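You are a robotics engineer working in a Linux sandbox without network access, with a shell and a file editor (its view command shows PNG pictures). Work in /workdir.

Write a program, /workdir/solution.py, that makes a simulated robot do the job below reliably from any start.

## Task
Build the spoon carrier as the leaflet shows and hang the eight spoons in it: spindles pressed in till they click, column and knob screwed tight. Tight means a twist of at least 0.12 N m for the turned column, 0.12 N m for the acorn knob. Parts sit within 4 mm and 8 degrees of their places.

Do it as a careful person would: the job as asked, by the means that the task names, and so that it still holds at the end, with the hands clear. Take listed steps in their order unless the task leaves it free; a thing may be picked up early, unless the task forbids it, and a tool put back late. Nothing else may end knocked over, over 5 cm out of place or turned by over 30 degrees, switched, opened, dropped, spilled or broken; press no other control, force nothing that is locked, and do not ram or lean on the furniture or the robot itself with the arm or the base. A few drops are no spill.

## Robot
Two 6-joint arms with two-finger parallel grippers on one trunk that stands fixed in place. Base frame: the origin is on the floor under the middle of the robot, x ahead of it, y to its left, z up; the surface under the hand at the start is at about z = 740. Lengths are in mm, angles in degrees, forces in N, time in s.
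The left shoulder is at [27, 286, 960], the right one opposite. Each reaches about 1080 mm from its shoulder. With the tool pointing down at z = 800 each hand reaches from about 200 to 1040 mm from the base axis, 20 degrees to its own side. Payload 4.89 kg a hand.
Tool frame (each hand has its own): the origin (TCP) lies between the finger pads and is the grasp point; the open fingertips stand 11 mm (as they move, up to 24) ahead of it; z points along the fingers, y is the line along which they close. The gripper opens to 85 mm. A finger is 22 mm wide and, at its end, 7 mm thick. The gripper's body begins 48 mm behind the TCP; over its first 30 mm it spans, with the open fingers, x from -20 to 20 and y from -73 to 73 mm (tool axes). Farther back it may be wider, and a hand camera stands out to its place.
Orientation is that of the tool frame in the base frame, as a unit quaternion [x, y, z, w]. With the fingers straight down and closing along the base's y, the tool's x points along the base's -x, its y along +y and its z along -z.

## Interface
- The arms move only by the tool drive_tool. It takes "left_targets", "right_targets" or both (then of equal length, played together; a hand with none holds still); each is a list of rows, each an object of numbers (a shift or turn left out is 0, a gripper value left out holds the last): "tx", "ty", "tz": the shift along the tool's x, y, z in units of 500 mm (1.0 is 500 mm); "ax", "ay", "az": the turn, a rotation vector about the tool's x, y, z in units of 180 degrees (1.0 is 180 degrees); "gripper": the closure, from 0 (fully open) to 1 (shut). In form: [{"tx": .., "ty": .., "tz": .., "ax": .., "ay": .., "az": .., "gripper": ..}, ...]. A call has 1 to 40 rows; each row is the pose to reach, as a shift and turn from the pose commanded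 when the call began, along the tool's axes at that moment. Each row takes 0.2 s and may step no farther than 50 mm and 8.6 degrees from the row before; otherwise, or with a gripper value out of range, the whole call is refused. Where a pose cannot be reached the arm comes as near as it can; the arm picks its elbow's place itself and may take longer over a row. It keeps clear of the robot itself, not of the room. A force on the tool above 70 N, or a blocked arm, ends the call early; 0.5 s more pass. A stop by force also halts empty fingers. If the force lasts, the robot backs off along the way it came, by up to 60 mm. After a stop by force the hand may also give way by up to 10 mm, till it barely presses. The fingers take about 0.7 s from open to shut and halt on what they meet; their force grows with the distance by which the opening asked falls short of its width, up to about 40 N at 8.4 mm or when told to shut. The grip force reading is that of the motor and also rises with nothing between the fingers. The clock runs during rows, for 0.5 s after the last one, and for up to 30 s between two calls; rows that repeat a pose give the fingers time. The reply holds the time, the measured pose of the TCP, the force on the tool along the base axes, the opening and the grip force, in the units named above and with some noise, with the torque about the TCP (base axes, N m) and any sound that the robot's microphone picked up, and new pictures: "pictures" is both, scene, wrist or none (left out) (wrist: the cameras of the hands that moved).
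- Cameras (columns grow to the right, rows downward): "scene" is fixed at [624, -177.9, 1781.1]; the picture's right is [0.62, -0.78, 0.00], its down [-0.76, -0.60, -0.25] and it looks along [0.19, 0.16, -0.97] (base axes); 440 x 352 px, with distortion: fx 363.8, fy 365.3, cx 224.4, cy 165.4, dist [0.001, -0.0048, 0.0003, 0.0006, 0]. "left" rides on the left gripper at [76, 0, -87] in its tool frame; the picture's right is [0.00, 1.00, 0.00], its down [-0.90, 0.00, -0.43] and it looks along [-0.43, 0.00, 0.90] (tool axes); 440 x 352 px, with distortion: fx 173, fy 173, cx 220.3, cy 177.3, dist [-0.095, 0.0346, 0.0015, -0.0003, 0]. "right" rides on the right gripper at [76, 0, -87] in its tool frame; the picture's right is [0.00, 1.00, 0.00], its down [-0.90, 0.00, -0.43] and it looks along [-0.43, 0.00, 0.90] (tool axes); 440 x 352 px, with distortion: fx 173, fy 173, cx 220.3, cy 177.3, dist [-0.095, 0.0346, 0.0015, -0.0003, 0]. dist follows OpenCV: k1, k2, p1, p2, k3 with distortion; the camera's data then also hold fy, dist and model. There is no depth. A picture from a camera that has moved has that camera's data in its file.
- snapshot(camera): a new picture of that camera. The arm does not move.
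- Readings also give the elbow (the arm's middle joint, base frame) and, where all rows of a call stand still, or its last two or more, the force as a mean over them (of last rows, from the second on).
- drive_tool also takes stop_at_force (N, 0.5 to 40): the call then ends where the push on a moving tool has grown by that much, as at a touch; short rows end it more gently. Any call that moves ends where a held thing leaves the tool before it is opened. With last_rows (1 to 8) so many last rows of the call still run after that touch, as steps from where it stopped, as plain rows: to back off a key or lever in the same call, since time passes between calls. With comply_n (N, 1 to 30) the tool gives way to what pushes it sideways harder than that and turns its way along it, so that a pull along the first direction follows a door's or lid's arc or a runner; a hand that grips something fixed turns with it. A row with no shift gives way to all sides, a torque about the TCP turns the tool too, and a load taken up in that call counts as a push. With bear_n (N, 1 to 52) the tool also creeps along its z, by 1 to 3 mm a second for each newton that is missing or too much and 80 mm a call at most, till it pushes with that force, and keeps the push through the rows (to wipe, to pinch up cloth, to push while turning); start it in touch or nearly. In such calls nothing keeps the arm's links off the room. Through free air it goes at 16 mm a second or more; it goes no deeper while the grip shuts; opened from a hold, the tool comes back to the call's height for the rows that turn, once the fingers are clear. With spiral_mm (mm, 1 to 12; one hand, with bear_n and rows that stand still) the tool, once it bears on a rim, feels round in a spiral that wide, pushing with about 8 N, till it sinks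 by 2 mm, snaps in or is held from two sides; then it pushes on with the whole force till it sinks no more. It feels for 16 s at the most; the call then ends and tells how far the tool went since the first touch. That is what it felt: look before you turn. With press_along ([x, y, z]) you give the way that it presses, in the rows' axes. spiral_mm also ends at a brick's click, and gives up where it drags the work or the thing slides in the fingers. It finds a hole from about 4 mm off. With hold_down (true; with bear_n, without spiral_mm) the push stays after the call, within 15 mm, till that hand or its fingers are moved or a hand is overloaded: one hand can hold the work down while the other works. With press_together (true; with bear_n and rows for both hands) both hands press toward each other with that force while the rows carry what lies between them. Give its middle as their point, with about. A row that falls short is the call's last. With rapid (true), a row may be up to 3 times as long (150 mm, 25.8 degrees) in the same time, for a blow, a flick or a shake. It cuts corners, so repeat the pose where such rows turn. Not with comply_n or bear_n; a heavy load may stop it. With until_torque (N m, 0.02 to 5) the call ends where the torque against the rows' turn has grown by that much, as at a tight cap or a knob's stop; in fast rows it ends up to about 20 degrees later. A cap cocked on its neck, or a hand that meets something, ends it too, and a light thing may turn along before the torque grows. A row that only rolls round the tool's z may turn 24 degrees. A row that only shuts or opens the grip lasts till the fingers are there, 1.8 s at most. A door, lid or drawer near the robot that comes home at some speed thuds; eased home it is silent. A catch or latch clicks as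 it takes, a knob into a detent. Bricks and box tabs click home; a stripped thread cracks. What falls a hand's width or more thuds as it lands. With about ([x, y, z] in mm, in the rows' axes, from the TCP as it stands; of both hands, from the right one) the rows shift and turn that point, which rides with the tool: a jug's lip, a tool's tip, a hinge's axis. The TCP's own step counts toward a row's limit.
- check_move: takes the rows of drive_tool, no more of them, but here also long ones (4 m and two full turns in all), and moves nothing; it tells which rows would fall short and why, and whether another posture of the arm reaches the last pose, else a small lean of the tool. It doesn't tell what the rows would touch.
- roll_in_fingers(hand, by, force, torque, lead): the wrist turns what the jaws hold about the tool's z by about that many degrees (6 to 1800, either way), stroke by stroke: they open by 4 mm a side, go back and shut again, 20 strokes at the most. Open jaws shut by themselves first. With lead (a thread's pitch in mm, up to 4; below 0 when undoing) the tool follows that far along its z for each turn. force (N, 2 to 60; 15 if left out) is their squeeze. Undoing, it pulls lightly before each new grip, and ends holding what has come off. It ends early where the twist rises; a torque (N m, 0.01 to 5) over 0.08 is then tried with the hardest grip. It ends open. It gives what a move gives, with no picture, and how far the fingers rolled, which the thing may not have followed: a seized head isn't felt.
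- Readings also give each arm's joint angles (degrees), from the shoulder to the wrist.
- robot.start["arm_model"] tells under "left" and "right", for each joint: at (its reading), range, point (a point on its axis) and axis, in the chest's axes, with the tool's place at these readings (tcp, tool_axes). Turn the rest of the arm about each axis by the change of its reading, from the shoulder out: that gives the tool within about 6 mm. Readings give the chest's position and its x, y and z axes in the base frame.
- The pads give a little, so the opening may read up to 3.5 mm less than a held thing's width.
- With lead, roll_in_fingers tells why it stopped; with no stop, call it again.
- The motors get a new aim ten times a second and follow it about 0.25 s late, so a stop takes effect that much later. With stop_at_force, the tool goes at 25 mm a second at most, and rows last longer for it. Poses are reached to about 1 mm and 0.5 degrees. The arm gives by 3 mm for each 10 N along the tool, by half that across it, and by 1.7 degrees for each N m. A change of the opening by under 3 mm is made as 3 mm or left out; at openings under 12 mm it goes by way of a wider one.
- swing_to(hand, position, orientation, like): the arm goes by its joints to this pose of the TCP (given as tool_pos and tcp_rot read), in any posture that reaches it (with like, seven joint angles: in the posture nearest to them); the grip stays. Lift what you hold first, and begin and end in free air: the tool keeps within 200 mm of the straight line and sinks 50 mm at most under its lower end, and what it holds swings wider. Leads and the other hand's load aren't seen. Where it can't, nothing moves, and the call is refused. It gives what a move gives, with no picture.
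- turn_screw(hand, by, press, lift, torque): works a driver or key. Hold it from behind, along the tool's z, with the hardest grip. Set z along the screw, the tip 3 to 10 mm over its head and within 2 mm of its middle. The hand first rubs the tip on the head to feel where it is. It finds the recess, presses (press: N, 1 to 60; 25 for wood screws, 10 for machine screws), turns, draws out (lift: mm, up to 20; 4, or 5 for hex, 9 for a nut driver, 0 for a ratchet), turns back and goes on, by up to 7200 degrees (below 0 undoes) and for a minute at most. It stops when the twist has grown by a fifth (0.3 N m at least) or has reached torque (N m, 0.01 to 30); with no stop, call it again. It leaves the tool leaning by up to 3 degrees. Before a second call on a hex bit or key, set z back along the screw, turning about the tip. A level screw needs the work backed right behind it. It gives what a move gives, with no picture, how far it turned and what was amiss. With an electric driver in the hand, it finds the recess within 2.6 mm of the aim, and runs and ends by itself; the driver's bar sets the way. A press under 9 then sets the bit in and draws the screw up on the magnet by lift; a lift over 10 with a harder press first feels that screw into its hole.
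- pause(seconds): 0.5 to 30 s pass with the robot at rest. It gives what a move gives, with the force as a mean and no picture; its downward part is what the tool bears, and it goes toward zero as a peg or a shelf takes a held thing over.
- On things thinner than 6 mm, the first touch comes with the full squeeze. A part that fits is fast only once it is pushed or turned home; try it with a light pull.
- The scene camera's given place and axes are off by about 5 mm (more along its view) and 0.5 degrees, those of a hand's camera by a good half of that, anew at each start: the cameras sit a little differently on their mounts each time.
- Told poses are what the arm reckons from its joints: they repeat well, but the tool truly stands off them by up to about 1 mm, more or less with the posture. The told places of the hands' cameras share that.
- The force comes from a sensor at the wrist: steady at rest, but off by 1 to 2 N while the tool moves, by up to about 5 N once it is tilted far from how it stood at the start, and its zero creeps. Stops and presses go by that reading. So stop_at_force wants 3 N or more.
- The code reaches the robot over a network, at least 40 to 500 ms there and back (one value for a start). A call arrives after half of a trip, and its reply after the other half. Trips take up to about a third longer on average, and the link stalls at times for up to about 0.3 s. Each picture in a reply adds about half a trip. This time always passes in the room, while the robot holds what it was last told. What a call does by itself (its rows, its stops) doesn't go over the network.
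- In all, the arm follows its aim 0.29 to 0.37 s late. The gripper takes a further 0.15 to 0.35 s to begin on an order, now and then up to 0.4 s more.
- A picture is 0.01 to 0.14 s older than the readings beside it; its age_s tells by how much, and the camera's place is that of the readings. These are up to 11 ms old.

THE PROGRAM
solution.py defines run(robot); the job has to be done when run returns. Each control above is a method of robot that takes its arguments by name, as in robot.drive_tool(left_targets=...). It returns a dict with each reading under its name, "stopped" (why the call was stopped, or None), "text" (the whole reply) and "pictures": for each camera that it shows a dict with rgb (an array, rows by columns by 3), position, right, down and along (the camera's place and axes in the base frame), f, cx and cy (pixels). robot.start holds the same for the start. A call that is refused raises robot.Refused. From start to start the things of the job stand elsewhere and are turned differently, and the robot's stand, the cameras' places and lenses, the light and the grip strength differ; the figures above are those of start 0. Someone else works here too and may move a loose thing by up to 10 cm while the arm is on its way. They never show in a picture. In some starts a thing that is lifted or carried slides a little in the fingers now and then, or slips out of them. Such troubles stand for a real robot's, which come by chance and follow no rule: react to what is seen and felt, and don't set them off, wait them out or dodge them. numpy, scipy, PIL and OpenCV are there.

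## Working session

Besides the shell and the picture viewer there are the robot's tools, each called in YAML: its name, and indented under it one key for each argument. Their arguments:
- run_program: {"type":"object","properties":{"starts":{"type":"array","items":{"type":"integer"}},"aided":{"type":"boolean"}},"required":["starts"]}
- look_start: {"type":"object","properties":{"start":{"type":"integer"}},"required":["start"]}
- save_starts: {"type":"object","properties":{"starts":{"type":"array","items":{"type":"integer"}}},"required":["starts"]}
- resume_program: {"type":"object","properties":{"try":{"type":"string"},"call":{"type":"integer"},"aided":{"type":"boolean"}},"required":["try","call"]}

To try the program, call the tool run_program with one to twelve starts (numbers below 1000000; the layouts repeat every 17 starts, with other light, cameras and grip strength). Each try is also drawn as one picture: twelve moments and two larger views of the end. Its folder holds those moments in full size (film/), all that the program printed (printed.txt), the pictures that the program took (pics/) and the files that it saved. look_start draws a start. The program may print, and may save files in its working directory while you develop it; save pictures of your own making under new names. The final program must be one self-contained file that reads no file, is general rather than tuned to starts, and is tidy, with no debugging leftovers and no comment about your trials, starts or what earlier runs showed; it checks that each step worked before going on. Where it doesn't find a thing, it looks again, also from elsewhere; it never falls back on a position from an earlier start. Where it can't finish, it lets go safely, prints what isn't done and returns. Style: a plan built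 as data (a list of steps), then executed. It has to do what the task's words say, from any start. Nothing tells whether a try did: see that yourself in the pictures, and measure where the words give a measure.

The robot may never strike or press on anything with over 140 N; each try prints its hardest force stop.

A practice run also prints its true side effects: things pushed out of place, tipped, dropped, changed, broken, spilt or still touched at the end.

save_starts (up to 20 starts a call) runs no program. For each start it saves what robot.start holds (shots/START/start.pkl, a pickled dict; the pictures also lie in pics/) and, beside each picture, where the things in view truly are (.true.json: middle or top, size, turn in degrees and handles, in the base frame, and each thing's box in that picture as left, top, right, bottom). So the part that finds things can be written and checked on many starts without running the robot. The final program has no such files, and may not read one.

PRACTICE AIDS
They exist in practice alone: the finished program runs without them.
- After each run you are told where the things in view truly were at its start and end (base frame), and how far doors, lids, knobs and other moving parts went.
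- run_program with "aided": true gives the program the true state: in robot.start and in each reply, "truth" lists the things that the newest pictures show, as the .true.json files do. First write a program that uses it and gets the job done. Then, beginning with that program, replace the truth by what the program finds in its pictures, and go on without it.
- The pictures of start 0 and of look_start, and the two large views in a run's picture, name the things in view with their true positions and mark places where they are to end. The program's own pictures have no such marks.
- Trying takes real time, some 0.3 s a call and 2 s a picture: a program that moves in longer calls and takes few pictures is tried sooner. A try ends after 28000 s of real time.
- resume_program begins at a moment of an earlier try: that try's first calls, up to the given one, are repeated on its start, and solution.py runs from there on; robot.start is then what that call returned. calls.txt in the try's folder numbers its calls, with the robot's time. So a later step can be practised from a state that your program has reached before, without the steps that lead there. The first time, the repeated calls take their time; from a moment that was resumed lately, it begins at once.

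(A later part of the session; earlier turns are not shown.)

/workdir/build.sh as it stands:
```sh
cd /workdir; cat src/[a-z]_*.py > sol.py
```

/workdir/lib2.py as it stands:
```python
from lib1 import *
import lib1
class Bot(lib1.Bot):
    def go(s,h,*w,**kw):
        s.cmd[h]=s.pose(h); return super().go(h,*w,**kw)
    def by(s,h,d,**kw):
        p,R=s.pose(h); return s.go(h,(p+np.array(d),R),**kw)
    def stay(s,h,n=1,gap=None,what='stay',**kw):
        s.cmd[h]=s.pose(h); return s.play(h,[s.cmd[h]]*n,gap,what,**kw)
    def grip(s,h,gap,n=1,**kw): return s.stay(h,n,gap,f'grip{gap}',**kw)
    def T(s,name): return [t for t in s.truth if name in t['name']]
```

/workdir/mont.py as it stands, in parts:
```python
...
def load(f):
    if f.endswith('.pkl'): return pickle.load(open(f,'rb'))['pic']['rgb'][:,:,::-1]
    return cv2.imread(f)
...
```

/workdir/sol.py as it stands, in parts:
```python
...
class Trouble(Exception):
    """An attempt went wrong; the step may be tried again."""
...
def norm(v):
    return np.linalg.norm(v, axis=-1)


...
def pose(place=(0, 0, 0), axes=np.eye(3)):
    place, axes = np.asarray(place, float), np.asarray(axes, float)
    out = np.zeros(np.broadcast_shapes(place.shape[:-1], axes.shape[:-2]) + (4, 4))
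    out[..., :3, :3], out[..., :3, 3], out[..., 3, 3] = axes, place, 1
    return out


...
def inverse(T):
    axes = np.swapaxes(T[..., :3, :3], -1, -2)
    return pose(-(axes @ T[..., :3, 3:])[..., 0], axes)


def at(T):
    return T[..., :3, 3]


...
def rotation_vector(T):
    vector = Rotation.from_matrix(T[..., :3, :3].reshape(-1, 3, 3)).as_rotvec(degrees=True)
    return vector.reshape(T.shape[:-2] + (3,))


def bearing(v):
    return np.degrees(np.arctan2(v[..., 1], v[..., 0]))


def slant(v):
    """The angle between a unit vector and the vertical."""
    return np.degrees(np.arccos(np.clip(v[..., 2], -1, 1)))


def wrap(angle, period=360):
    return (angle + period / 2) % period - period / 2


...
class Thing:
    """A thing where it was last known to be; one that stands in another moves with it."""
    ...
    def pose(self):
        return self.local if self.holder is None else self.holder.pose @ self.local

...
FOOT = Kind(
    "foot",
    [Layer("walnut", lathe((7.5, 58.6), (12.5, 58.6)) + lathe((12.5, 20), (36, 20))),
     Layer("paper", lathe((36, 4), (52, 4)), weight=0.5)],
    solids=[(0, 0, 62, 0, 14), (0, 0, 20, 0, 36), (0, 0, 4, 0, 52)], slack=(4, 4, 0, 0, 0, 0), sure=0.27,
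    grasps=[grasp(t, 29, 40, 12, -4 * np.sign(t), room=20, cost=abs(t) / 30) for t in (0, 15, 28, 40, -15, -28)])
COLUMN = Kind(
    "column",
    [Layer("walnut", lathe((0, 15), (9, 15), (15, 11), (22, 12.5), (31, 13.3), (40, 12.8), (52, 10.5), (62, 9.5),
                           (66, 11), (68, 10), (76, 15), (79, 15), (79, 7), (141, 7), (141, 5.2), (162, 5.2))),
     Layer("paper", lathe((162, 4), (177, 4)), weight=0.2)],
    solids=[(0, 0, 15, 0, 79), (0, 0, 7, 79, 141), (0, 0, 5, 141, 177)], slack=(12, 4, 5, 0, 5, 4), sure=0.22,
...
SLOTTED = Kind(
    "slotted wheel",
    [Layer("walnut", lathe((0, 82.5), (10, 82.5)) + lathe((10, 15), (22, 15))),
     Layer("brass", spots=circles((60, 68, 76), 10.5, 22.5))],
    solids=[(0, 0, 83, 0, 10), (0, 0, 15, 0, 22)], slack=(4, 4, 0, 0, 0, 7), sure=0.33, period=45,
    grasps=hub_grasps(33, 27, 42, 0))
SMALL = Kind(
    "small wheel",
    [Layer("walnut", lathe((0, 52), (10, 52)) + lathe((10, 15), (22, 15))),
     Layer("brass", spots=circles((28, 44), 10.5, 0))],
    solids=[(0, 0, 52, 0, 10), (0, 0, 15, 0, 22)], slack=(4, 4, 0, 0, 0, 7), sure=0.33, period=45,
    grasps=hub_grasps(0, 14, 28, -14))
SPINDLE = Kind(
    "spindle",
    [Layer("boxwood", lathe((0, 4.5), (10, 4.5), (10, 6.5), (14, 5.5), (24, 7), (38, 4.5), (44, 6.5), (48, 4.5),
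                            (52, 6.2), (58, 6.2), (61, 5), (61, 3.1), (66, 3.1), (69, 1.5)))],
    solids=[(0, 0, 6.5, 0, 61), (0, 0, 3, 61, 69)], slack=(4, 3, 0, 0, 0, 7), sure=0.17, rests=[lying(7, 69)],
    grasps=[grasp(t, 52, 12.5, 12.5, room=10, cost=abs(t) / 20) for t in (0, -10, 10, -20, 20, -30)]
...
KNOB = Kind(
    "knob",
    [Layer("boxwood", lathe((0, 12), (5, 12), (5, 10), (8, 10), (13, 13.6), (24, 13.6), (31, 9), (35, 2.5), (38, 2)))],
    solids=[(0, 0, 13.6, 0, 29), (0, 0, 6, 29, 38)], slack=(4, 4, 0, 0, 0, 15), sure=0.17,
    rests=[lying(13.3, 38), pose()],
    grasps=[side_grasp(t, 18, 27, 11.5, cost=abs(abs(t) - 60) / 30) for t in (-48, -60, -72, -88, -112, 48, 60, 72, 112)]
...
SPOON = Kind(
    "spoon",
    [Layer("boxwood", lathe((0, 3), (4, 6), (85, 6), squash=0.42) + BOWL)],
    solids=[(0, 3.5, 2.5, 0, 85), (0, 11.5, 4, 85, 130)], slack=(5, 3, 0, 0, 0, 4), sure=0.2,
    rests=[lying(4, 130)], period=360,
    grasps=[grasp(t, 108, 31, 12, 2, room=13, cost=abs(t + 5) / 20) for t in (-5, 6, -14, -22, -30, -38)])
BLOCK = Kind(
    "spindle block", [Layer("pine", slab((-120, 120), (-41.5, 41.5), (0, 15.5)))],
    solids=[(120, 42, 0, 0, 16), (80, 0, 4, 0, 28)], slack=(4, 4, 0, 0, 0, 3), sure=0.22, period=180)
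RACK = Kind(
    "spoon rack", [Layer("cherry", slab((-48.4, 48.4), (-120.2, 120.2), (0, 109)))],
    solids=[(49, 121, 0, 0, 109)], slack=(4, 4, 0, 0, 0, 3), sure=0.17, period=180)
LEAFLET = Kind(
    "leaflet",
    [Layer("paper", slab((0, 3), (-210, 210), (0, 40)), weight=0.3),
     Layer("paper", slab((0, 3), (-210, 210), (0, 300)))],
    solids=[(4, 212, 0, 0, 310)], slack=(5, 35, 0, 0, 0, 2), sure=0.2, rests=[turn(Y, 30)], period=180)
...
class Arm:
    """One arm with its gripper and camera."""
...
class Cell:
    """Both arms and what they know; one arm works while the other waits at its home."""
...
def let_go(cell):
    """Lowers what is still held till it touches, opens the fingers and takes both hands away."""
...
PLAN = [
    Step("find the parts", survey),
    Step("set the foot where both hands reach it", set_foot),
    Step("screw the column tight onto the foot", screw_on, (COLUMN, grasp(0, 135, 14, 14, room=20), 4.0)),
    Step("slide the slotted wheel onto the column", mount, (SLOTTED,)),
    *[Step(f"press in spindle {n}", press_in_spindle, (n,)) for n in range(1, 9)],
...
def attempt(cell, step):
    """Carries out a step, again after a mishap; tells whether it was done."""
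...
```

```bash
cd /workdir && ls runs/021*/pics | head -5; cat runs/021*/pics/003_*.json; df -h . | tail -1
cat > dev.py <<'EOF'


# ================================================================ DEVELOPMENT WRAPPER
import pickle, time, traceback, os
np.set_printoptions(precision=1, suppress=True, linewidth=200)
LOGF = None
STATE = dict(n=0, truth=None, clock=0)
TRUE_NAME = {"foot": "round foot", "column": "turned column", "knob": "acorn knob", "slotted wheel": "slotted wheel",
             "small wheel": "small wheel", "spindle": "turned spindle", "spoon": "boxwood spoon"}
KINDS = {k.name: k for k in (LEAFLET, RACK, BLOCK, SLOTTED, SMALL, FOOT, COLUMN, KNOB, SPINDLE, SPOON)}


def log(*a):
    LOGF.write(" ".join(str(x) for x in a) + "\n"); LOGF.flush()


class Proxy:
    def __init__(s, robot):
        s.r, s.start, s.Refused = robot, robot.start, robot.Refused

    def __getattr__(s, name):
        def f(**k):
            STATE["n"] += 1
            try:
                rep = getattr(s.r, name)(**k)
            except s.r.Refused as e:
                log(" ", STATE["n"], name, "REFUSED", e); raise
            h = k.get("hand") or k.get("camera") or ("left" if "left_targets" in k else "right")
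            if rep.get("truth") is not None: STATE["truth"] = rep["truth"]
            opt = {a: b for a, b in k.items() if "targets" not in a and a not in ("hand", "camera")}
            rows = k.get(h + "_targets")
            if name != "snapshot":
                q = Rotation.from_quat(rep[h + "_tcp_rot"]).as_matrix()
                log(" ", STATE["n"], f"{rep['clock']:.0f}s", h[0], name[:5], len(rows) if rows else "", opt or "", np.array(rep[h + "_tool_pos"]),
                    f"lean{slant(-q[:, 2]):.0f}", "F", np.array(rep[h + "_wrist_force"]), f"Tz{rep[h + '_ft_torque'][2]:.2f}", "gap", rep[h + "_finger_gap"],
                    *(["STOP", rep["stopped"]] if rep["stopped"] else []), *(["HEARD", rep["heard"]] if rep.get("heard") else []),
                    *(["rolled", rep.get("fingers rolled")] if name == "roll_in_fingers" else []))
                STATE["clock"] = rep["clock"]
            return rep
        return f


def dump_world(world):
    ix = lambda h: None if h is None else world.things.index(h) if isinstance(h, Thing) else h.name
    return dict(things=[(t.kind.name, t.local.copy(), ix(t.holder), t.lost, t.fast, t.pose.copy()) for t in world.things],
                front=world.front, site=world.site)


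def error(thing):
    tr = STATE["truth"]
    if not tr: return ""
    tr = tr["things"] if isinstance(tr, dict) else tr
    if thing.kind in (BLOCK, RACK):
        kids = [t for t in CELL.world.things if t.holder is thing]
        return "kid " + error(kids[0]) if kids else ""
    c = [t for t in tr if t["name"] == TRUE_NAME.get(thing.kind.name)]
    if not c: return "(no truth)"
    t = min(c, key=lambda t: norm(thing.middle - t["centre"]))
    out = f"err {thing.middle - t['centre']} tilt {slant(thing.pose[:3, 2]):.0f}/{t['tilt']}"
    if thing.kind.period == 45: out += f" dyaw {wrap(bearing(thing.pose[:3, 0]) - t['yaw'], 45):.1f}"
    return out


def instrument():
    g = globals()
    _look, _fit = Arm.look, fit
    scores = []

    def look(arm):
        v = _look(arm)
        pickle.dump(dict(pic={k: x for k, x in v.picture.items() if k != "rgb"}, png=cv2.imencode(".png", v.picture["rgb"])[1], hand=arm.name, tool=v.tool, gap=arm.gap, trim=arm.trim,
                         colour=arm.table_colour, truth=STATE["truth"], world=dump_world(arm.world)), open(f"v{STATE['n']:04d}.pkl", "wb"))
        log(" ", STATE["n"], "look")
        return v
    Arm.look = look

    def fit2(*a, **k):
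        r = _fit(*a, **k); scores.append(round(r[1], 2)); return r
    g["fit"] = fit2

    def traced(name, thing_of, show_scores=True):
        f = g[name]

        def w(*a, **k):
            th = thing_of(*a); before = th.pose.copy(); scores.clear()
            try:
                return f(*a, **k)
            finally:
                d = inverse(before) @ th.pose
                log(name.upper(), th.kind.name, scores if show_scores else max(scores or [0]), "moved", th.middle - at(before @ th.kind.middle),
                    f"{norm(rotation_vector(d)):.1f}deg", error(th))
        g[name] = w
    traced("confirm", lambda w, t, *a: t)
    traced("gauge", lambda arm, *a: arm.held)
    traced("find", lambda c, t, *a: t, False)
    _search = search

    def search2(kind, *a, **k):
        r = _search(kind, *a, **k); log("  search", kind.name, at(r[0] @ kind.middle), f"{r[1]:.2f}"); return r
    g["search"] = search2
    _pick = pick

    def pick2(arm, m):
        log("PICK", m.part.kind.name, arm.name, "grasp", [x is m.grasp for x in m.part.kind.grasps].index(True), m.part.middle, "->", at(m.seat.pose), m.seat.holder and m.seat.holder.kind.name)
        return _pick(arm, m)
    g["pick"] = pick2
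    _lower = lower

    def lower2(*a):
        r = _lower(*a); log("LOWER left", f"{r:.1f}"); return r
    g["lower"] = lower2
    _twist = twist

    def twist2(*a):
        r = _twist(*a); log("TWIST", r); return r
    g["twist"] = twist2
    _init = Trouble.__init__

    def init(s, *a):
        _init(s, *a); log("TROUBLE", *a, "<", " ".join(f.name for f in traceback.extract_stack()[-8:-1] if f.name not in ("w", "f")))
    Trouble.__init__ = init


def run(robot):
    global LOGF, CELL
    LOGF = open("log.txt", "w")
    instrument()
    CELL = cell = Cell(Proxy(robot))
    first = 0
    if RESUME:
        s = pickle.load(open(RESUME, "rb")); first = s["step"]; STATE["n"] = s["n"]
        w = cell.world; w.front, w.site = s["world"]["front"], s["world"]["site"]
        w.things = [Thing(KINDS[t[0]], t[1], None, t[3], t[4]) for t in s["world"]["things"]]
        for th, t in zip(w.things, s["world"]["things"]):
            th.holder = None if t[2] is None else cell.arms[t[2]] if isinstance(t[2], str) else w.things[t[2]]
        for h, (trim, col) in s["cams"].items(): cell.arms[h].trim, cell.arms[h].table_colour = trim, col
        cell.arm = cell.arms[s["arm"]]
    for index, step in enumerate(PLAN):
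        if index < first: continue
        if index > LAST: print("stopped before", step.name); return
        log("STEP", index, step.name, "call", STATE["n"], f"cpu {time.process_time():.0f}")
        pickle.dump(dict(step=index, n=STATE["n"], world=dump_world(cell.world), arm=cell.arm.name,
                         cams={h: (a.trim, a.table_colour) for h, a in cell.arms.items()}), open(f"s{index:02d}.pkl", "wb"))
        try:
            ok = attempt(cell, step)
        except Exception:
            log(traceback.format_exc()); print("CRASH", traceback.format_exc()[-400:]); return
        if not ok:
            let_go(cell); print("NOT DONE", step.name); log("NOT DONE"); return
    log("DONE"); print("DONE", STATE["clock"])
EOF
cat > mk.sh <<'EOF'
# usage: sh mk.sh [LAST] [RESUME]
cd /workdir; sh build.sh; cat sol.py dev.py > solution.py
echo "LAST = ${1:-99}" >> solution.py
if [ -n "$2" ]; then echo "RESUME = '$2'" >> solution.py; else echo "RESUME = None" >> solution.py; fi
python -c "import ast;ast.parse(open('solution.py').read())"
EOF
sh mk.sh; tail -3 solution.py
```

```text
370_right.json
370_right.png
373_right.json
373_right.png
376_right.json
/dev/vda        252G  2.0G   80G   3% /
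    log("DONE"); print("DONE", STATE["clock"])
LAST = 99
RESUME = Nonecat: 'runs/021*/pics/003_*.json': No such file or directory
```

run_program:
  starts: [36,38,39,43,48,35]
  aided: true

```text
start 36: the program ran to its end; ended at 1386 s after 591 calls; force stops 0; side effects: none; picture: runs/025_start36/film.png
truly, at the start (base frame, mm): round foot middle [712.0, -194.0, 766.0], turned -174.0 degrees; slotted wheel middle [718.0, 458.0, 751.0], turned -168.0 degrees; small wheel middle [860.0, 64.0, 751.0], turned -31.0 degrees; boxwood spoon middle [843.0, -113.0, 829.0], turned -71.0 degrees; boxwood spoon middle [861.0, -166.0, 829.0], turned -71.0 degrees; boxwood spoon middle [879.0, -219.0, 829.0], turned -71.0 degrees; boxwood spoon middle [897.0, -272.0, 829.0], turned -71.0 degrees; boxwood spoon middle [896.0, -95.0, 829.0], turned -71.0 degrees; boxwood spoon middle [914.0, -148.0, 829.0], turned -71.0 degrees; boxwood spoon middle [932.0, -201.0, 829.0], turned -71.0 degrees; boxwood spoon middle [950.0, -254.0, 829.0], turned -71.0 degrees; turned column middle [643.0, 275.0, 755.0], turned 71.0 degrees; acorn knob middle [737.0, 163.0, 753.0], turned 75.0 degrees; turned spindle middle [862.0, 377.0, 781.0], turned -93.0 degrees; turned spindle middle [860.0, 339.0, 781.0], turned -93.0 degrees; turned spindle middle [858.0, 301.0, 781.0], turned -93.0 degrees
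truly, at the end (base frame, mm): round foot middle [692.0, 24.0, 766.0], turned -161.0 degrees; slotted wheel middle [693.0, 24.0, 865.0], turned -137.0 degrees; small wheel middle [860.0, 64.0, 751.0], turned -31.0 degrees; boxwood spoon middle [843.0, -113.0, 829.0], turned -71.0 degrees; boxwood spoon middle [861.0, -166.0, 829.0], turned -71.0 degrees; boxwood spoon middle [879.0, -219.0, 829.0], turned -71.0 degrees; boxwood spoon middle [897.0, -272.0, 829.0], turned -71.0 degrees; boxwood spoon middle [896.0, -95.0, 829.0], turned -71.0 degrees; boxwood spoon middle [914.0, -148.0, 829.0], turned -71.0 degrees; boxwood spoon middle [932.0, -201.0, 829.0], turned -71.0 degrees; boxwood spoon middle [950.0, -254.0, 829.0], turned -71.0 degrees; turned column middle [692.0, 24.0, 865.0], turned 158.0 degrees; turned spindle middle [731.0, 38.0, 890.0], turned -77.0 degrees; turned spindle middle [710.0, 61.0, 890.0], turned -166.0 degrees; turned spindle middle [730.0, 7.0, 890.0], turned -152.0 degrees; turned spindle middle [707.0, -15.0, 890.0], turned 164.0 degrees
While trying to set the foot where both hands reach it: the foot slipped out of the fingers.
While trying to screw the column tight onto the foot: the column didn't get tight.
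While trying to screw the column tight onto the foot: the column didn't get tight.
While trying to screw the column tight onto the foot: the column didn't get tight.
While trying to screw the column tight onto the foot: the column didn't get tight.
While trying to screw the column tight onto the foot: the column didn't get tight.
While trying to slide the slotted wheel onto the column: the slotted wheel isn't where it was.
While trying to press in spindle 8: the spindle didn't click.
While trying to press in spindle 8: the spindle didn't click.
While trying to press in spindle 8: no free way was found.
While trying to press in spindle 8: no free way was found.
While trying to press in spindle 8: no free way was found.
While trying to press in spindle 8: no free way was found.
The hands could not be taken away: no free way was found.
NOT DONE press in spindle 8

start 38: the program ran to its end; ended at 909 s after 175 calls; force stops 0; side effects: none; picture: runs/025_start38/film.png
truly, at the start (base frame, mm): round foot middle [697.0, -8.0, 766.0], turned -163.0 degrees; slotted wheel middle [724.0, 386.0, 751.0], turned -108.0 degrees; small wheel middle [674.0, 215.0, 751.0], turned -1.0 degrees; boxwood spoon middle [881.0, 4.0, 829.0], turned -102.0 degrees; boxwood spoon middle [869.0, -51.0, 829.0], turned -102.0 degrees; boxwood spoon middle [857.0, -106.0, 829.0], turned -102.0 degrees; boxwood spoon middle [845.0, -160.0, 829.0], turned -102.0 degrees; boxwood spoon middle [936.0, -8.0, 829.0], turned -102.0 degrees; boxwood spoon middle [924.0, -63.0, 829.0], turned -102.0 degrees; boxwood spoon middle [912.0, -118.0, 829.0], turned -102.0 degrees; boxwood spoon middle [899.0, -172.0, 829.0], turned -102.0 degrees; turned column middle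 [775.0, 176.0, 755.0], turned 37.0 degrees; acorn knob middle [748.0, -257.0, 753.0], turned 16.0 degrees; turned spindle middle [919.0, 351.0, 781.0], turned -97.0 degrees; turned spindle middle [914.0, 313.0, 781.0], turned -97.0 degrees; turned spindle middle [909.0, 276.0, 781.0], turned -97.0 degrees
truly, at the end (base frame, mm): round foot middle [702.0, -4.0, 766.0], turned 35.0 degrees; slotted wheel middle [724.0, 386.0, 751.0], turned -108.0 degrees; small wheel middle [674.0, 215.0, 751.0], turned -1.0 degrees; boxwood spoon middle [881.0, 4.0, 829.0], turned -102.0 degrees; boxwood spoon middle [869.0, -51.0, 829.0], turned -102.0 degrees; boxwood spoon middle [857.0, -106.0, 829.0], turned -102.0 degrees; boxwood spoon middle [845.0, -160.0, 829.0], turned -102.0 degrees; boxwood spoon middle [936.0, -8.0, 829.0], turned -102.0 degrees; boxwood spoon middle [924.0, -63.0, 829.0], turned -102.0 degrees; boxwood spoon middle [912.0, -118.0, 829.0], turned -102.0 degrees; boxwood spoon middle [899.0, -172.0, 829.0], turned -102.0 degrees; turned column middle [702.0, -4.0, 865.0], turned -12.0 degrees; acorn knob middle [748.0, -257.0, 753.0], turned 16.0 degrees; turned spindle middle [919.0, 351.0, 781.0], turned -97.0 degrees; turned spindle middle [914.0, 313.0, 781.0], turned -97.0 degrees; turned spindle middle [909.0, 276.0, 781.0], turned -97.0 degrees
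While trying to screw the column tight onto the foot: the column didn't get tight.
While trying to screw the column tight onto the foot: the column didn't get tight.
While trying to screw the column tight onto the foot: the column didn't get tight.
While trying to screw the column tight onto the foot: the column didn't get tight.
While trying to screw the column tight onto the foot: the column didn't get tight.
While trying to screw the column tight onto the foot: the column didn't get tight.
NOT DONE screw the column tight onto the foot

start 39: the program ran to its end; ended at 1348 s after 273 calls; force stops 0; side effects: none; picture: runs/025_start39/film.png
truly, at the start (base frame, mm): round foot middle [927.0, -17.0, 766.0], turned -26.0 degrees; slotted wheel middle [745.0, 382.0, 751.0], turned -99.0 degrees; small wheel middle [763.0, 3.0, 751.0], turned -169.0 degrees; boxwood spoon middle [742.0, -187.0, 829.0], turned -63.0 degrees; boxwood spoon middle [767.0, -237.0, 829.0], turned -63.0 degrees; boxwood spoon middle [792.0, -287.0, 829.0], turned -63.0 degrees; boxwood spoon middle [817.0, -337.0, 829.0], turned -63.0 degrees; boxwood spoon middle [792.0, -162.0, 829.0], turned -63.0 degrees; boxwood spoon middle [817.0, -212.0, 829.0], turned -63.0 degrees; boxwood spoon middle [842.0, -262.0, 829.0], turned -63.0 degrees; boxwood spoon middle [867.0, -312.0, 829.0], turned -63.0 degrees; turned column middle [912.0, 408.0, 755.0], turned 81.0 degrees; acorn knob middle [724.0, 228.0, 753.0], turned 84.0 degrees; turned spindle middle [873.0, 275.0, 781.0], turned -99.0 degrees; turned spindle middle [867.0, 238.0, 781.0], turned -99.0 degrees; turned spindle middle [861.0, 200.0, 781.0], turned -99.0 degrees
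truly, at the end (base frame, mm): round foot middle [680.0, -6.0, 766.0], turned -11.0 degrees; slotted wheel middle [745.0, 382.0, 751.0], turned -99.0 degrees; small wheel middle [696.0, -326.0, 751.0], turned -179.0 degrees; boxwood spoon middle [742.0, -187.0, 829.0], turned -63.0 degrees; boxwood spoon middle [767.0, -237.0, 829.0], turned -63.0 degrees; boxwood spoon middle [792.0, -287.0, 829.0], turned -63.0 degrees; boxwood spoon middle [817.0, -337.0, 829.0], turned -63.0 degrees; boxwood spoon middle [792.0, -162.0, 829.0], turned -63.0 degrees; boxwood spoon middle [817.0, -212.0, 829.0], turned -63.0 degrees; boxwood spoon middle [842.0, -262.0, 829.0], turned -63.0 degrees; boxwood spoon middle [867.0, -312.0, 829.0], turned -63.0 degrees; turned column middle [680.0, -6.0, 865.0], turned -123.0 degrees; acorn knob middle [724.0, 228.0, 753.0], turned 84.0 degrees; turned spindle middle [873.0, 275.0, 781.0], turned -99.0 degrees; turned spindle middle [867.0, 238.0, 781.0], turned -99.0 degrees; turned spindle middle [861.0, 200.0, 781.0], turned -99.0 degrees
While trying to screw the column tight onto the foot: the column didn't get tight.
While trying to screw the column tight onto the foot: the column didn't get tight.
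While trying to screw the column tight onto the foot: the column didn't get tight.
While trying to screw the column tight onto the foot: the column didn't get tight.
While trying to screw the column tight onto the foot: the left arm didn't arrive: stopped in row 3 (left hand): the held thing left the tool; the commanded pose is now the measured one.
While trying to screw the column tight onto the foot: the column didn't get tight.
NOT DONE screw the column tight onto the foot

start 43: the program ran to its end; ended at 1031 s after 209 calls; force stops 0; side effects: none; picture: runs/025_start43/film.png
truly, at the start (base frame, mm): round foot middle [965.0, 71.0, 766.0], turned 75.0 degrees; slotted wheel middle [744.0, 456.0, 751.0], turned 20.0 degrees; small wheel middle [715.0, 216.0, 751.0], turned -52.0 degrees; boxwood spoon middle [777.0, -81.0, 829.0], turned -93.0 degrees; boxwood spoon middle [774.0, -137.0, 829.0], turned -93.0 degrees; boxwood spoon middle [771.0, -193.0, 829.0], turned -93.0 degrees; boxwood spoon middle [768.0, -248.0, 829.0], turned -93.0 degrees; boxwood spoon middle [833.0, -84.0, 829.0], turned -93.0 degrees; boxwood spoon middle [830.0, -140.0, 829.0], turned -93.0 degrees; boxwood spoon middle [827.0, -196.0, 829.0], turned -93.0 degrees; boxwood spoon middle [824.0, -252.0, 829.0], turned -93.0 degrees; turned column middle [769.0, 145.0, 755.0], turned 67.0 degrees; acorn knob middle [922.0, -169.0, 753.0], turned 87.0 degrees; turned spindle middle [898.0, 319.0, 781.0], turned -84.0 degrees; turned spindle middle [902.0, 281.0, 781.0], turned -84.0 degrees; turned spindle middle [906.0, 243.0, 781.0], turned -84.0 degrees
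truly, at the end (base frame, mm): round foot middle [637.0, 84.0, 766.0], turned -6.0 degrees; slotted wheel middle [744.0, 456.0, 751.0], turned 20.0 degrees; small wheel middle [720.0, 222.0, 751.0], turned -46.0 degrees; boxwood spoon middle [777.0, -81.0, 829.0], turned -93.0 degrees; boxwood spoon middle [774.0, -137.0, 829.0], turned -93.0 degrees; boxwood spoon middle [771.0, -193.0, 829.0], turned -93.0 degrees; boxwood spoon middle [768.0, -248.0, 829.0], turned -93.0 degrees; boxwood spoon middle [833.0, -84.0, 829.0], turned -93.0 degrees; boxwood spoon middle [830.0, -140.0, 829.0], turned -93.0 degrees; boxwood spoon middle [827.0, -196.0, 829.0], turned -93.0 degrees; boxwood spoon middle [824.0, -252.0, 829.0], turned -93.0 degrees; turned column middle [637.0, 84.0, 865.0], turned 97.0 degrees; acorn knob middle [922.0, -169.0, 753.0], turned 87.0 degrees; turned spindle middle [898.0, 319.0, 781.0], turned -84.0 degrees; turned spindle middle [902.0, 281.0, 781.0], turned -84.0 degrees; turned spindle middle [906.0, 243.0, 781.0], turned -84.0 degrees
While trying to screw the column tight onto the foot: the column didn't get tight.
While trying to screw the column tight onto the foot: the column didn't get tight.
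While trying to screw the column tight onto the foot: the column didn't get tight.
While trying to screw the column tight onto the foot: the column didn't get tight.
While trying to screw the column tight onto the foot: the column didn't get tight.
While trying to screw the column tight onto the foot: the column didn't get tight.
NOT DONE screw the column tight onto the foot

start 48: the program ran to its end; ended at 1354 s after 300 calls; force stops 0; side effects: none; picture: runs/025_start48/film.png
truly, at the start (base frame, mm): round foot middle [998.0, -7.0, 766.0], turned -94.0 degrees; slotted wheel middle [721.0, 444.0, 751.0], turned -132.0 degrees; small wheel middle [737.0, 215.0, 751.0], turned -1.0 degrees; boxwood spoon middle [687.0, -101.0, 829.0], turned -57.0 degrees; boxwood spoon middle [717.0, -149.0, 829.0], turned -57.0 degrees; boxwood spoon middle [747.0, -196.0, 829.0], turned -57.0 degrees; boxwood spoon middle [777.0, -243.0, 829.0], turned -57.0 degrees; boxwood spoon middle [734.0, -71.0, 829.0], turned -57.0 degrees; boxwood spoon middle [764.0, -118.0, 829.0], turned -57.0 degrees; boxwood spoon middle [794.0, -166.0, 829.0], turned -57.0 degrees; boxwood spoon middle [824.0, -213.0, 829.0], turned -57.0 degrees; turned column middle [859.0, 143.0, 755.0], turned -155.0 degrees; acorn knob middle [730.0, 101.0, 753.0], turned -153.0 degrees; turned spindle middle [879.0, 341.0, 781.0], turned -89.0 degrees; turned spindle middle [879.0, 303.0, 781.0], turned -89.0 degrees; turned spindle middle [880.0, 265.0, 781.0], turned -89.0 degrees
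truly, at the end (base frame, mm): round foot middle [685.0, 81.0, 766.0], turned 82.0 degrees; slotted wheel middle [721.0, 444.0, 751.0], turned -132.0 degrees; small wheel middle [737.0, 215.0, 751.0], turned -1.0 degrees; boxwood spoon middle [687.0, -101.0, 829.0], turned -57.0 degrees; boxwood spoon middle [717.0, -148.0, 829.0], turned -57.0 degrees; boxwood spoon middle [747.0, -196.0, 829.0], turned -57.0 degrees; boxwood spoon middle [777.0, -243.0, 829.0], turned -57.0 degrees; boxwood spoon middle [734.0, -71.0, 829.0], turned -57.0 degrees; boxwood spoon middle [764.0, -118.0, 829.0], turned -57.0 degrees; boxwood spoon middle [794.0, -165.0, 829.0], turned -57.0 degrees; boxwood spoon middle [824.0, -213.0, 829.0], turned -57.0 degrees; turned column middle [685.0, 81.0, 865.0], turned 175.0 degrees; acorn knob middle [839.0, -1.0, 754.0], turned -135.0 degrees; turned spindle middle [879.0, 341.0, 781.0], turned -89.0 degrees; turned spindle middle [879.0, 303.0, 781.0], turned -89.0 degrees; turned spindle middle [880.0, 265.0, 781.0], turned -89.0 degrees
While trying to set the foot where both hands reach it: the right arm didn't arrive: None.
While trying to screw the column tight onto the foot: the column didn't get tight.
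While trying to screw the column tight onto the foot: the column didn't get tight.
While trying to screw the column tight onto the foot: the column didn't get tight.
While trying to screw the column tight onto the foot: the column didn't get tight.
While trying to screw the column tight onto the foot: the column didn't get tight.
While trying to screw the column tight onto the foot: the column didn't get tight.
NOT DONE screw the column tight onto the foot

start 35: the program ran to its end; ended at 921 s after 191 calls; force stops 0; side effects: none; picture: runs/025_start35/film.png
truly, at the start (base frame, mm): round foot middle [844.0, -57.0, 766.0], turned 92.0 degrees; slotted wheel middle [726.0, 386.0, 751.0], turned 88.0 degrees; small wheel middle [694.0, 228.0, 751.0], turned -87.0 degrees; boxwood spoon middle [771.0, -227.0, 829.0], turned -89.0 degrees; boxwood spoon middle [773.0, -283.0, 829.0], turned -89.0 degrees; boxwood spoon middle [774.0, -339.0, 829.0], turned -89.0 degrees; boxwood spoon middle [776.0, -395.0, 829.0], turned -89.0 degrees; boxwood spoon middle [827.0, -226.0, 829.0], turned -89.0 degrees; boxwood spoon middle [829.0, -282.0, 829.0], turned -89.0 degrees; boxwood spoon middle [830.0, -338.0, 829.0], turned -89.0 degrees; boxwood spoon middle [832.0, -394.0, 829.0], turned -89.0 degrees; turned column middle [925.0, 119.0, 755.0], turned -171.0 degrees; acorn knob middle [976.0, -137.0, 753.0], turned 142.0 degrees; turned spindle middle [914.0, 298.0, 781.0], turned -117.0 degrees; turned spindle middle [897.0, 264.0, 781.0], turned -117.0 degrees; turned spindle middle [879.0, 230.0, 781.0], turned -117.0 degrees
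truly, at the end (base frame, mm): round foot middle [703.0, -17.0, 766.0], turned 44.0 degrees; slotted wheel middle [726.0, 386.0, 751.0], turned 88.0 degrees; small wheel middle [694.0, 228.0, 751.0], turned -87.0 degrees; boxwood spoon middle [771.0, -227.0, 829.0], turned -89.0 degrees; boxwood spoon middle [773.0, -283.0, 829.0], turned -89.0 degrees; boxwood spoon middle [774.0, -339.0, 829.0], turned -89.0 degrees; boxwood spoon middle [776.0, -395.0, 829.0], turned -89.0 degrees; boxwood spoon middle [827.0, -226.0, 829.0], turned -89.0 degrees; boxwood spoon middle [829.0, -282.0, 829.0], turned -89.0 degrees; boxwood spoon middle [830.0, -338.0, 829.0], turned -89.0 degrees; boxwood spoon middle [832.0, -394.0, 829.0], turned -89.0 degrees; turned column middle [703.0, -17.0, 865.0], turned 99.0 degrees; acorn knob middle [976.0, -137.0, 753.0], turned 142.0 degrees; turned spindle middle [914.0, 298.0, 781.0], turned -117.0 degrees; turned spindle middle [897.0, 264.0, 781.0], turned -117.0 degrees; turned spindle middle [879.0, 230.0, 781.0], turned -117.0 degrees
While trying to screw the column tight onto the foot: the column didn't get tight.
While trying to screw the column tight onto the foot: the column didn't get tight.
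While trying to screw the column tight onto the foot: the column didn't get tight.
While trying to screw the column tight onto the foot: the column didn't get tight.
While trying to screw the column tight onto the foot: the column didn't get tight.
While trying to screw the column tight onto the foot: the column didn't get tight.
NOT DONE screw the column tight onto the foot
```

```bash
cd /workdir && cut -c1-230 runs/025_start38/log.txt | head -120
```

```text
STEP 0 find the parts call 0 cpu 0
  1 3s r drive 10  [ 429.9 -520.1 1059.7] lean0 F [ 0.   0.3 -0.1] Tz0.00 gap 85.3
  2 4s l drive 4  [763.2 260.  992.9] lean8 F [ 0.4 -0.3  0.7] Tz0.00 gap 85.3
  3 look
  4 9s l drive 15  [ 836.9  262.3 1011. ] lean22 F [ 0.1 -0.5  0.9] Tz0.04 gap 85.3
  5 look
  6 12s l drive 9  [ 798.4  120.3 1031.6] lean10 F [-0.1  0.1 -0.1] Tz-0.01 gap 85.3
  7 look
  8 17s l drive 21  [822.9 149.9 979.6] lean12 F [-0.1 -0.3 -0.2] Tz-0.02 gap 85.3
  9 21s l drive 13  [836.8 167.4 951.4] lean22 F [-0.5 -0.1 -0.2] Tz0.00 gap 85.3
  10 look
  11 25s l drive 15  [ 430.6  520.7 1059.5] lean0 F [ 0.2 -0.1  0.5] Tz-0.01 gap 85.3
  12 29s r drive 12  [ 762.3 -259.1  993.3] lean8 F [-0.2 -0.4  0.6] Tz0.00 gap 85.3
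  13 look
  14 33s r drive 15  [ 836.9 -261.8 1011.5] lean22 F [-1.   0.4 -0.9] Tz0.09 gap 85.3
  15 look
  16 36s r drive 9  [ 797.6 -120.4 1031.3] lean10 F [-0.1 -0.5 -0.4] Tz0.01 gap 85.3
  17 look
  18 42s r drive 21  [ 823.9 -150.7  980. ] lean12 F [0.4 0.2 0.9] Tz0.00 gap 85.3
  19 45s r drive 13  [ 835.3 -167.2  950.8] lean22 F [ 0.8 -0.1  1.4] Tz0.02 gap 85.3
  20 look
  search leaflet [1145.5  143.8  869.9] 0.44
  search spoon rack [890.2 -83.6 794.5] 0.36
  search spindle block [938.4 334.8 747.8] 0.47
  search slotted wheel [724.  385.6 751. ] 0.66
  search small wheel [674.6 214.8 751. ] 0.69
  search foot [697.   -7.5 766. ] 0.54
  search column [775.4 175.9 755.5] 0.45
  search knob [ 748.2 -254.7  753.3] 0.37
STEP 1 set the foot where both hands reach it call 20 cpu 9
STEP 2 screw the column tight onto the foot call 20 cpu 9
  21 58s r drive 15  [ 430.6 -520.4 1058.7] lean0 F [-0.4  0.6  0.5] Tz-0.01 gap 85.3
  22 62s l drive 17  [748.8  -7.7 857.9] lean3 F [-0.3 -0.2  0.6] Tz0.00 gap 85.3
  23 look
  24 65s l drive 6  [758.7  35.5 840.6] lean31 F [-0.4 -0.7  0.5] Tz0.01 gap 85.3
  25 look
  search foot [697.2  -7.7 766. ] 0.55
FIND foot 0.55 moved [ 0.2 -0.2  0. ] 0.0deg err [0.2 0.3 0. ] tilt 0/0
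  26 67s l drive 6  [837.1 186.4 856.5] lean11 F [ 0.1 -0.3  0.8] Tz0.00 gap 85.3
  27 look
  28 70s l drive 6  [776.9 176.2 874.2] lean21 F [ 0.  -0.7 -0.4] Tz0.01 gap 85.3
  29 look
  search column [775.9 175.7 754.6] 0.46
FIND column 0.46 moved [ 0.5 -0.2 -0.9] 0.5deg err [ 0.9 -0.3 -0.4] tilt 90/90
PICK column left grasp 1 [775.9 175.7 754.6] -> [697.2  -7.7 781. ] foot
  30 75s l drive 13  [766.4 167.9 801. ] lean42 F [-0.2 -0.2  1.6] Tz0.03 gap 43.2
  31 look
CONFIRM column [0.46] moved [-1.  -0.2  0. ] 0.1deg err [-0.1 -0.5 -0.4] tilt 90/90
  32 77s l drive 2  [761.  165.4 796.5] lean42 F [-0.2 -0.4  2. ] Tz0.02 gap 43.2
  33 80s l drive 11 {'stop_at_force': 7} [740.9 150.4 767. ] lean42 F [-0.1 -0.2  1.7] Tz0.02 gap 43.2
  34 83s l drive 1  [741.1 149.4 767.2] lean42 F [0.1 0.3 2.1] Tz0.03 gap 26.8
  35 84s l drive 4  [740.5 150.1 806.8] lean42 F [-0.1 -0.2  1. ] Tz0.01 gap 26.8
  36 look
GAUGE column [0.43, 0.44] moved [-0.4  0.7 -1.5] 0.8deg err [-0.7  0.3 -2.3] tilt 91/90
  37 90s l drive 20  [685.2  -1.3 856.7] lean49 F [-0.1 -0.3 -1. ] Tz-0.02 gap 26.8
  38 look
GAUGE column [0.39, 0.4] moved [ 1.5 -1.2 -0.8] 1.4deg err [ 2.6 -1.8 -1.2] tilt 1/1
  39 91s l drive 2  [684.   -1.2 857.4] lean49 F [ 0.4 -0.8 -1.5] Tz0.00 gap 26.8
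  40 93s l drive 2  [684.1  -1.3 845. ] lean50 F [ 0.  -0.7 -0.7] Tz0.02 gap 26.8
  41 96s l drive 14 {'stop_at_force': 4} [684.5  -2.  826.4] lean49 F [ 0.4 -0.5  0.1] Tz-0.07 gap 26.8 STOP stopped in row 14 (left hand): the force on the tool changed by as much as was asked; the commanded pose now lies on the 
LOWER left -0.7
  42 98s l drive 1  [684.5  -2.  826.4] lean49 F [ 0.2 -0.4 -0.3] Tz-0.02 gap 43.2
  43 100s l drive 4  [654.3  15.2 855.6] lean49 F [ 0.1 -1.2 -1.3] Tz0.06 gap 43.2
  44 103s l drive 14  [697.9  -8.  974.8] lean0 F [-0.5 -0.1  0.5] Tz0.01 gap 34.1
  45 look
CONFIRM foot [0.32] moved [-1.  -0.3  0. ] 0.0deg err [0.2 0.  0. ] tilt 0/0
  46 105s l drive 2  [696.3  -7.7 969.2] lean0 F [-0.1 -0.7  0.9] Tz0.02 gap 34.1
  47 108s l drive 11 {'stop_at_force': 7} [695.9  -8.7 930.1] lean0 F [ 0.3 -0.6  0.1] Tz0.03 gap 34.1
  48 110s l drive 1  [695.9  -8.7 930.2] lean0 F [ 0.6 -0.4  0.7] Tz0.02 gap 14.0
  49 163s l roll_  {'by': 720, 'lead': 1.25, 'torque': 0.2, 'force': 25} [695.6  -8.6 928.4] lean1 F [ 0.1 -0.7  0.2] Tz0.01 gap 21.6 rolled 720.0
  50 216s l roll_  {'by': 720, 'lead': 1.25, 'torque': 0.2, 'force': 25} [694.9  -8.6 926. ] lean1 F [-0.1 -0.6  0.6] Tz0.02 gap 21.3 rolled 720.0
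  51 230s l roll_  {'by': 720, 'lead': 1.25, 'torque': 0.2, 'force': 25} [695.3  -8.4 926.1] lean1 F [-0.2 -0.6  0.4] Tz0.01 gap 21.3 STOP the twist at the wrist rose to the torque asked for rolled 8.0
  52 232s l drive 1  [695.3  -8.4 926.1] lean1 F [-0.2 -0.8  0.8] Tz-0.03 gap 13.5
  53 234s l drive 12 {'until_torque': 0.2} [695.3  -8.4 926. ] lean1 F [ 0.2 -0.7  0.8] Tz-0.04 gap 13.5 STOP stopped in row 4 (left hand): the torque grew by the amount asked; the commanded pose is now the measured one
TWIST 0.010000000000000002
  54 248s l roll_  {'by': 720, 'lead': 1.25, 'torque': 0.2, 'force': 25} [695.6  -8.  926. ] lean1 F [ 0.1 -0.2  0.4] Tz0.02 gap 21.3 STOP the twist at the wrist rose to the torque asked for rolled 26.0
  55 249s l drive 1  [695.6  -8.1 926. ] lean1 F [-0.2 -0.2  0.5] Tz0.04 gap 13.5
  56 254s l drive 12 {'until_torque': 0.2} [695.7  -8.  926. ] lean1 F [-0.3 -0.1  0.2] Tz0.08 gap 14.0
TWIST 0.04
  57 338s l roll_  {'by': 720, 'lead': 1.25, 'torque': 0.2, 'force': 25} [698.3  -8.6 923.4] lean0 F [-0.3 -0.9  0.6] Tz0.00 gap 21.3 STOP the twist at the wrist rose to the torque asked for rolled 524.0
  58 339s l drive 1  [698.3  -8.6 923.4] lean0 F [-0.3 -0.8  0.2] Tz-0.04 gap 13.5
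  59 340s l drive 12 {'until_torque': 0.2} [698.2  -8.6 923.4] lean0 F [-0.1 -1.1  0.6] Tz-0.03 gap 13.5 STOP stopped in row 3 (left hand): the torque grew by the amount asked; the commanded pose is now the measured one
TWIST 0.010000000000000002
  60 342s l drive 1  [698.2  -8.7 923.4] lean0 F [ 0.2 -1.   0.5] Tz0.01 gap 34.3
  61 344s l drive 4  [698.   -8.5 968.3] lean0 F [ 0.2 -1.   0.3] Tz-0.01 gap 34.3
TROUBLE the column didn't get tight < _run_module_as_main _run_code <module> run attempt screw_on
  62 349s l drive 21  [696.3  -8.  974.9] lean0 F [ 0.  -0.7  0.4] Tz0.03 gap 34.3
  63 350s l drive 2  [696.2  -8.1 968.6] lean0 F [ 0.4 -0.8  0.5] Tz0.01 gap 34.3
  64 look
CONFIRM foot [0.32] moved [3.  3.3 0. ] 0.0deg err [0.2 0.3 0. ] tilt 0/0
  65 352s l drive 2  [698.8  -4.4 962.2] lean0 F [ 0.  -0.8  0.3] Tz0.02 gap 34.3
  66 355s l drive 11 {'stop_at_force': 7} [699.8  -4.8 922.8] lean0 F [ 0.1 -1.1  1. ] Tz0.02 gap 34.3
  67 356s l drive 1  [699.7  -5.  922.9] lean0 F [-0.2 -1.4  1.2] Tz0.05 gap 13.5
  68 371s l roll_  {'by': 720, 'lead': 1.25, 'torque': 0.2, 'force': 25} [699.4  -5.1 922.8] lean0 F [ 0.4 -0.4  0.4] Tz0.02 gap 21.3 STOP the twist at the wrist rose to the torque asked for rolled 27.0
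  69 372s l drive 1  [699.4  -5.1 922.8] lean0 F [ 0.  -0.7  0.5] Tz0.02 gap 13.5
  70 374s l drive 12 {'until_torque': 0.2} [699.4  -5.1 922.8] lean0 F [ 0.  -0.5  0.9] Tz-0.03 gap 13.5 STOP stopped in row 3 (left hand): the torque grew by the amount asked; the commanded pose is now the measured one
TWIST 0.05
  71 388s l roll_  {'by': 720, 'lead': 1.25, 'torque': 0.2, 'force': 25} [699.1  -4.9 922.9] lean0 F [ 0.3 -0.3  0.7] Tz0.00 gap 21.3 STOP the twist at the wrist rose to the torque asked for rolled 26.0
  72 390s l drive 1  [699.1  -4.9 923. ] lean0 F [-0.3 -0.7  0.4] Tz0.02 gap 13.5
  73 391s l drive 12 {'until_torque': 0.2} [699.1  -4.9 923. ] lean0 F [-0.3 -0.8  0.6] Tz-0.03 gap 13.5 STOP stopped in row 3 (left hand): the torque grew by the amount asked; the commanded pose is now the measured one
TWIST 0.05
  74 405s l roll_  {'by': 720, 'lead': 1.25, 'torque': 0.2, 'force': 25} [699.1  -5.  922.9] lean0 F [ 0.4 -0.6  0.7] Tz0.01 gap 21.3 STOP the twist at the wrist rose to the torque asked for rolled 26.0
  75 407s l drive 1  [699.1  -5.  922.9] lean0 F [ 0.2 -0.4  0.6] Tz0.03 gap 13.5
  76 408s l drive 12 {'until_torque': 0.2} [699.1  -5.  922.9] lean0 F [ 0.1 -0.5  0.9] Tz-0.03 gap 13.5 STOP stopped in row 3 (left hand): the torque grew by the amount asked; the commanded pose is now the measured one
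TWIST 0.06
  77 422s l roll_  {'by': 720, 'lead': 1.25, 'torque': 0.2, 'force': 25} [699.1  -5.1 922.8] lean0 F [ 0.6 -0.7  0.4] Tz0.02 gap 21.3 STOP the twist at the wrist rose to the torque asked for rolled 21.0
  78 424s l drive 1  [699.1  -5.1 922.8] lean0 F [ 0.7 -0.5  0.5] Tz0.03 gap 13.5
  79 425s l drive 12 {'until_torque': 0.2} [699.1  -5.1 922.8] lean0 F [ 0.4 -0.3  0.6] Tz-0.03 gap 13.5 STOP stopped in row 3 (left hand): the torque grew by the amount asked; the commanded pose is now the measured one
TWIST 0.06
  80 440s l roll_  {'by': 720, 'lead': 1.25, 'torque': 0.2, 'force': 25} [699.   -5.2 922.8] lean0 F [ 0.4 -0.1  0. ] Tz0.01 gap 21.3 STOP the twist at the wrist rose to the torque asked for rolled 26.0
  81 441s l drive 1  [699.   -5.2 922.8] lean0 F [ 0.1 -0.2  0.2] Tz0.02 gap 13.5
  82 442s l drive 12 {'until_torque': 0.2} [699.   -5.2 922.8] lean0 F [ 0.1 -0.1  0. ] Tz-0.03 gap 13.5 STOP stopped in row 3 (left hand): the torque grew by the amount asked; the commanded pose is now the measured one
TWIST 0.05
  83 444s l drive 1  [699.   -5.2 922.8] lean0 F [ 0.7 -0.2  0.4] Tz0.02 gap 34.3
  84 446s l drive 4  [699.2  -5.1 967.5] lean0 F [ 0.9  0.  -0.4] Tz0.00 gap 34.3
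TROUBLE the column didn't get tight < _run_module_as_main _run_code <module> run attempt screw_on
  85 451s l drive 21  [698.9  -4.4 970.5] lean0 F [ 0.5 -0.2  0.4] Tz0.01 gap 34.3
  86 452s l drive 2  [698.9  -5.2 968.3] lean0 F [ 0.3 -0.2  0.4] Tz0.02 gap 34.3
  87 look
CONFIRM foot [0.32] moved [0.3 0.1 0. ] 0.0deg err [0.5 0.4 0. ] tilt 0/0
```

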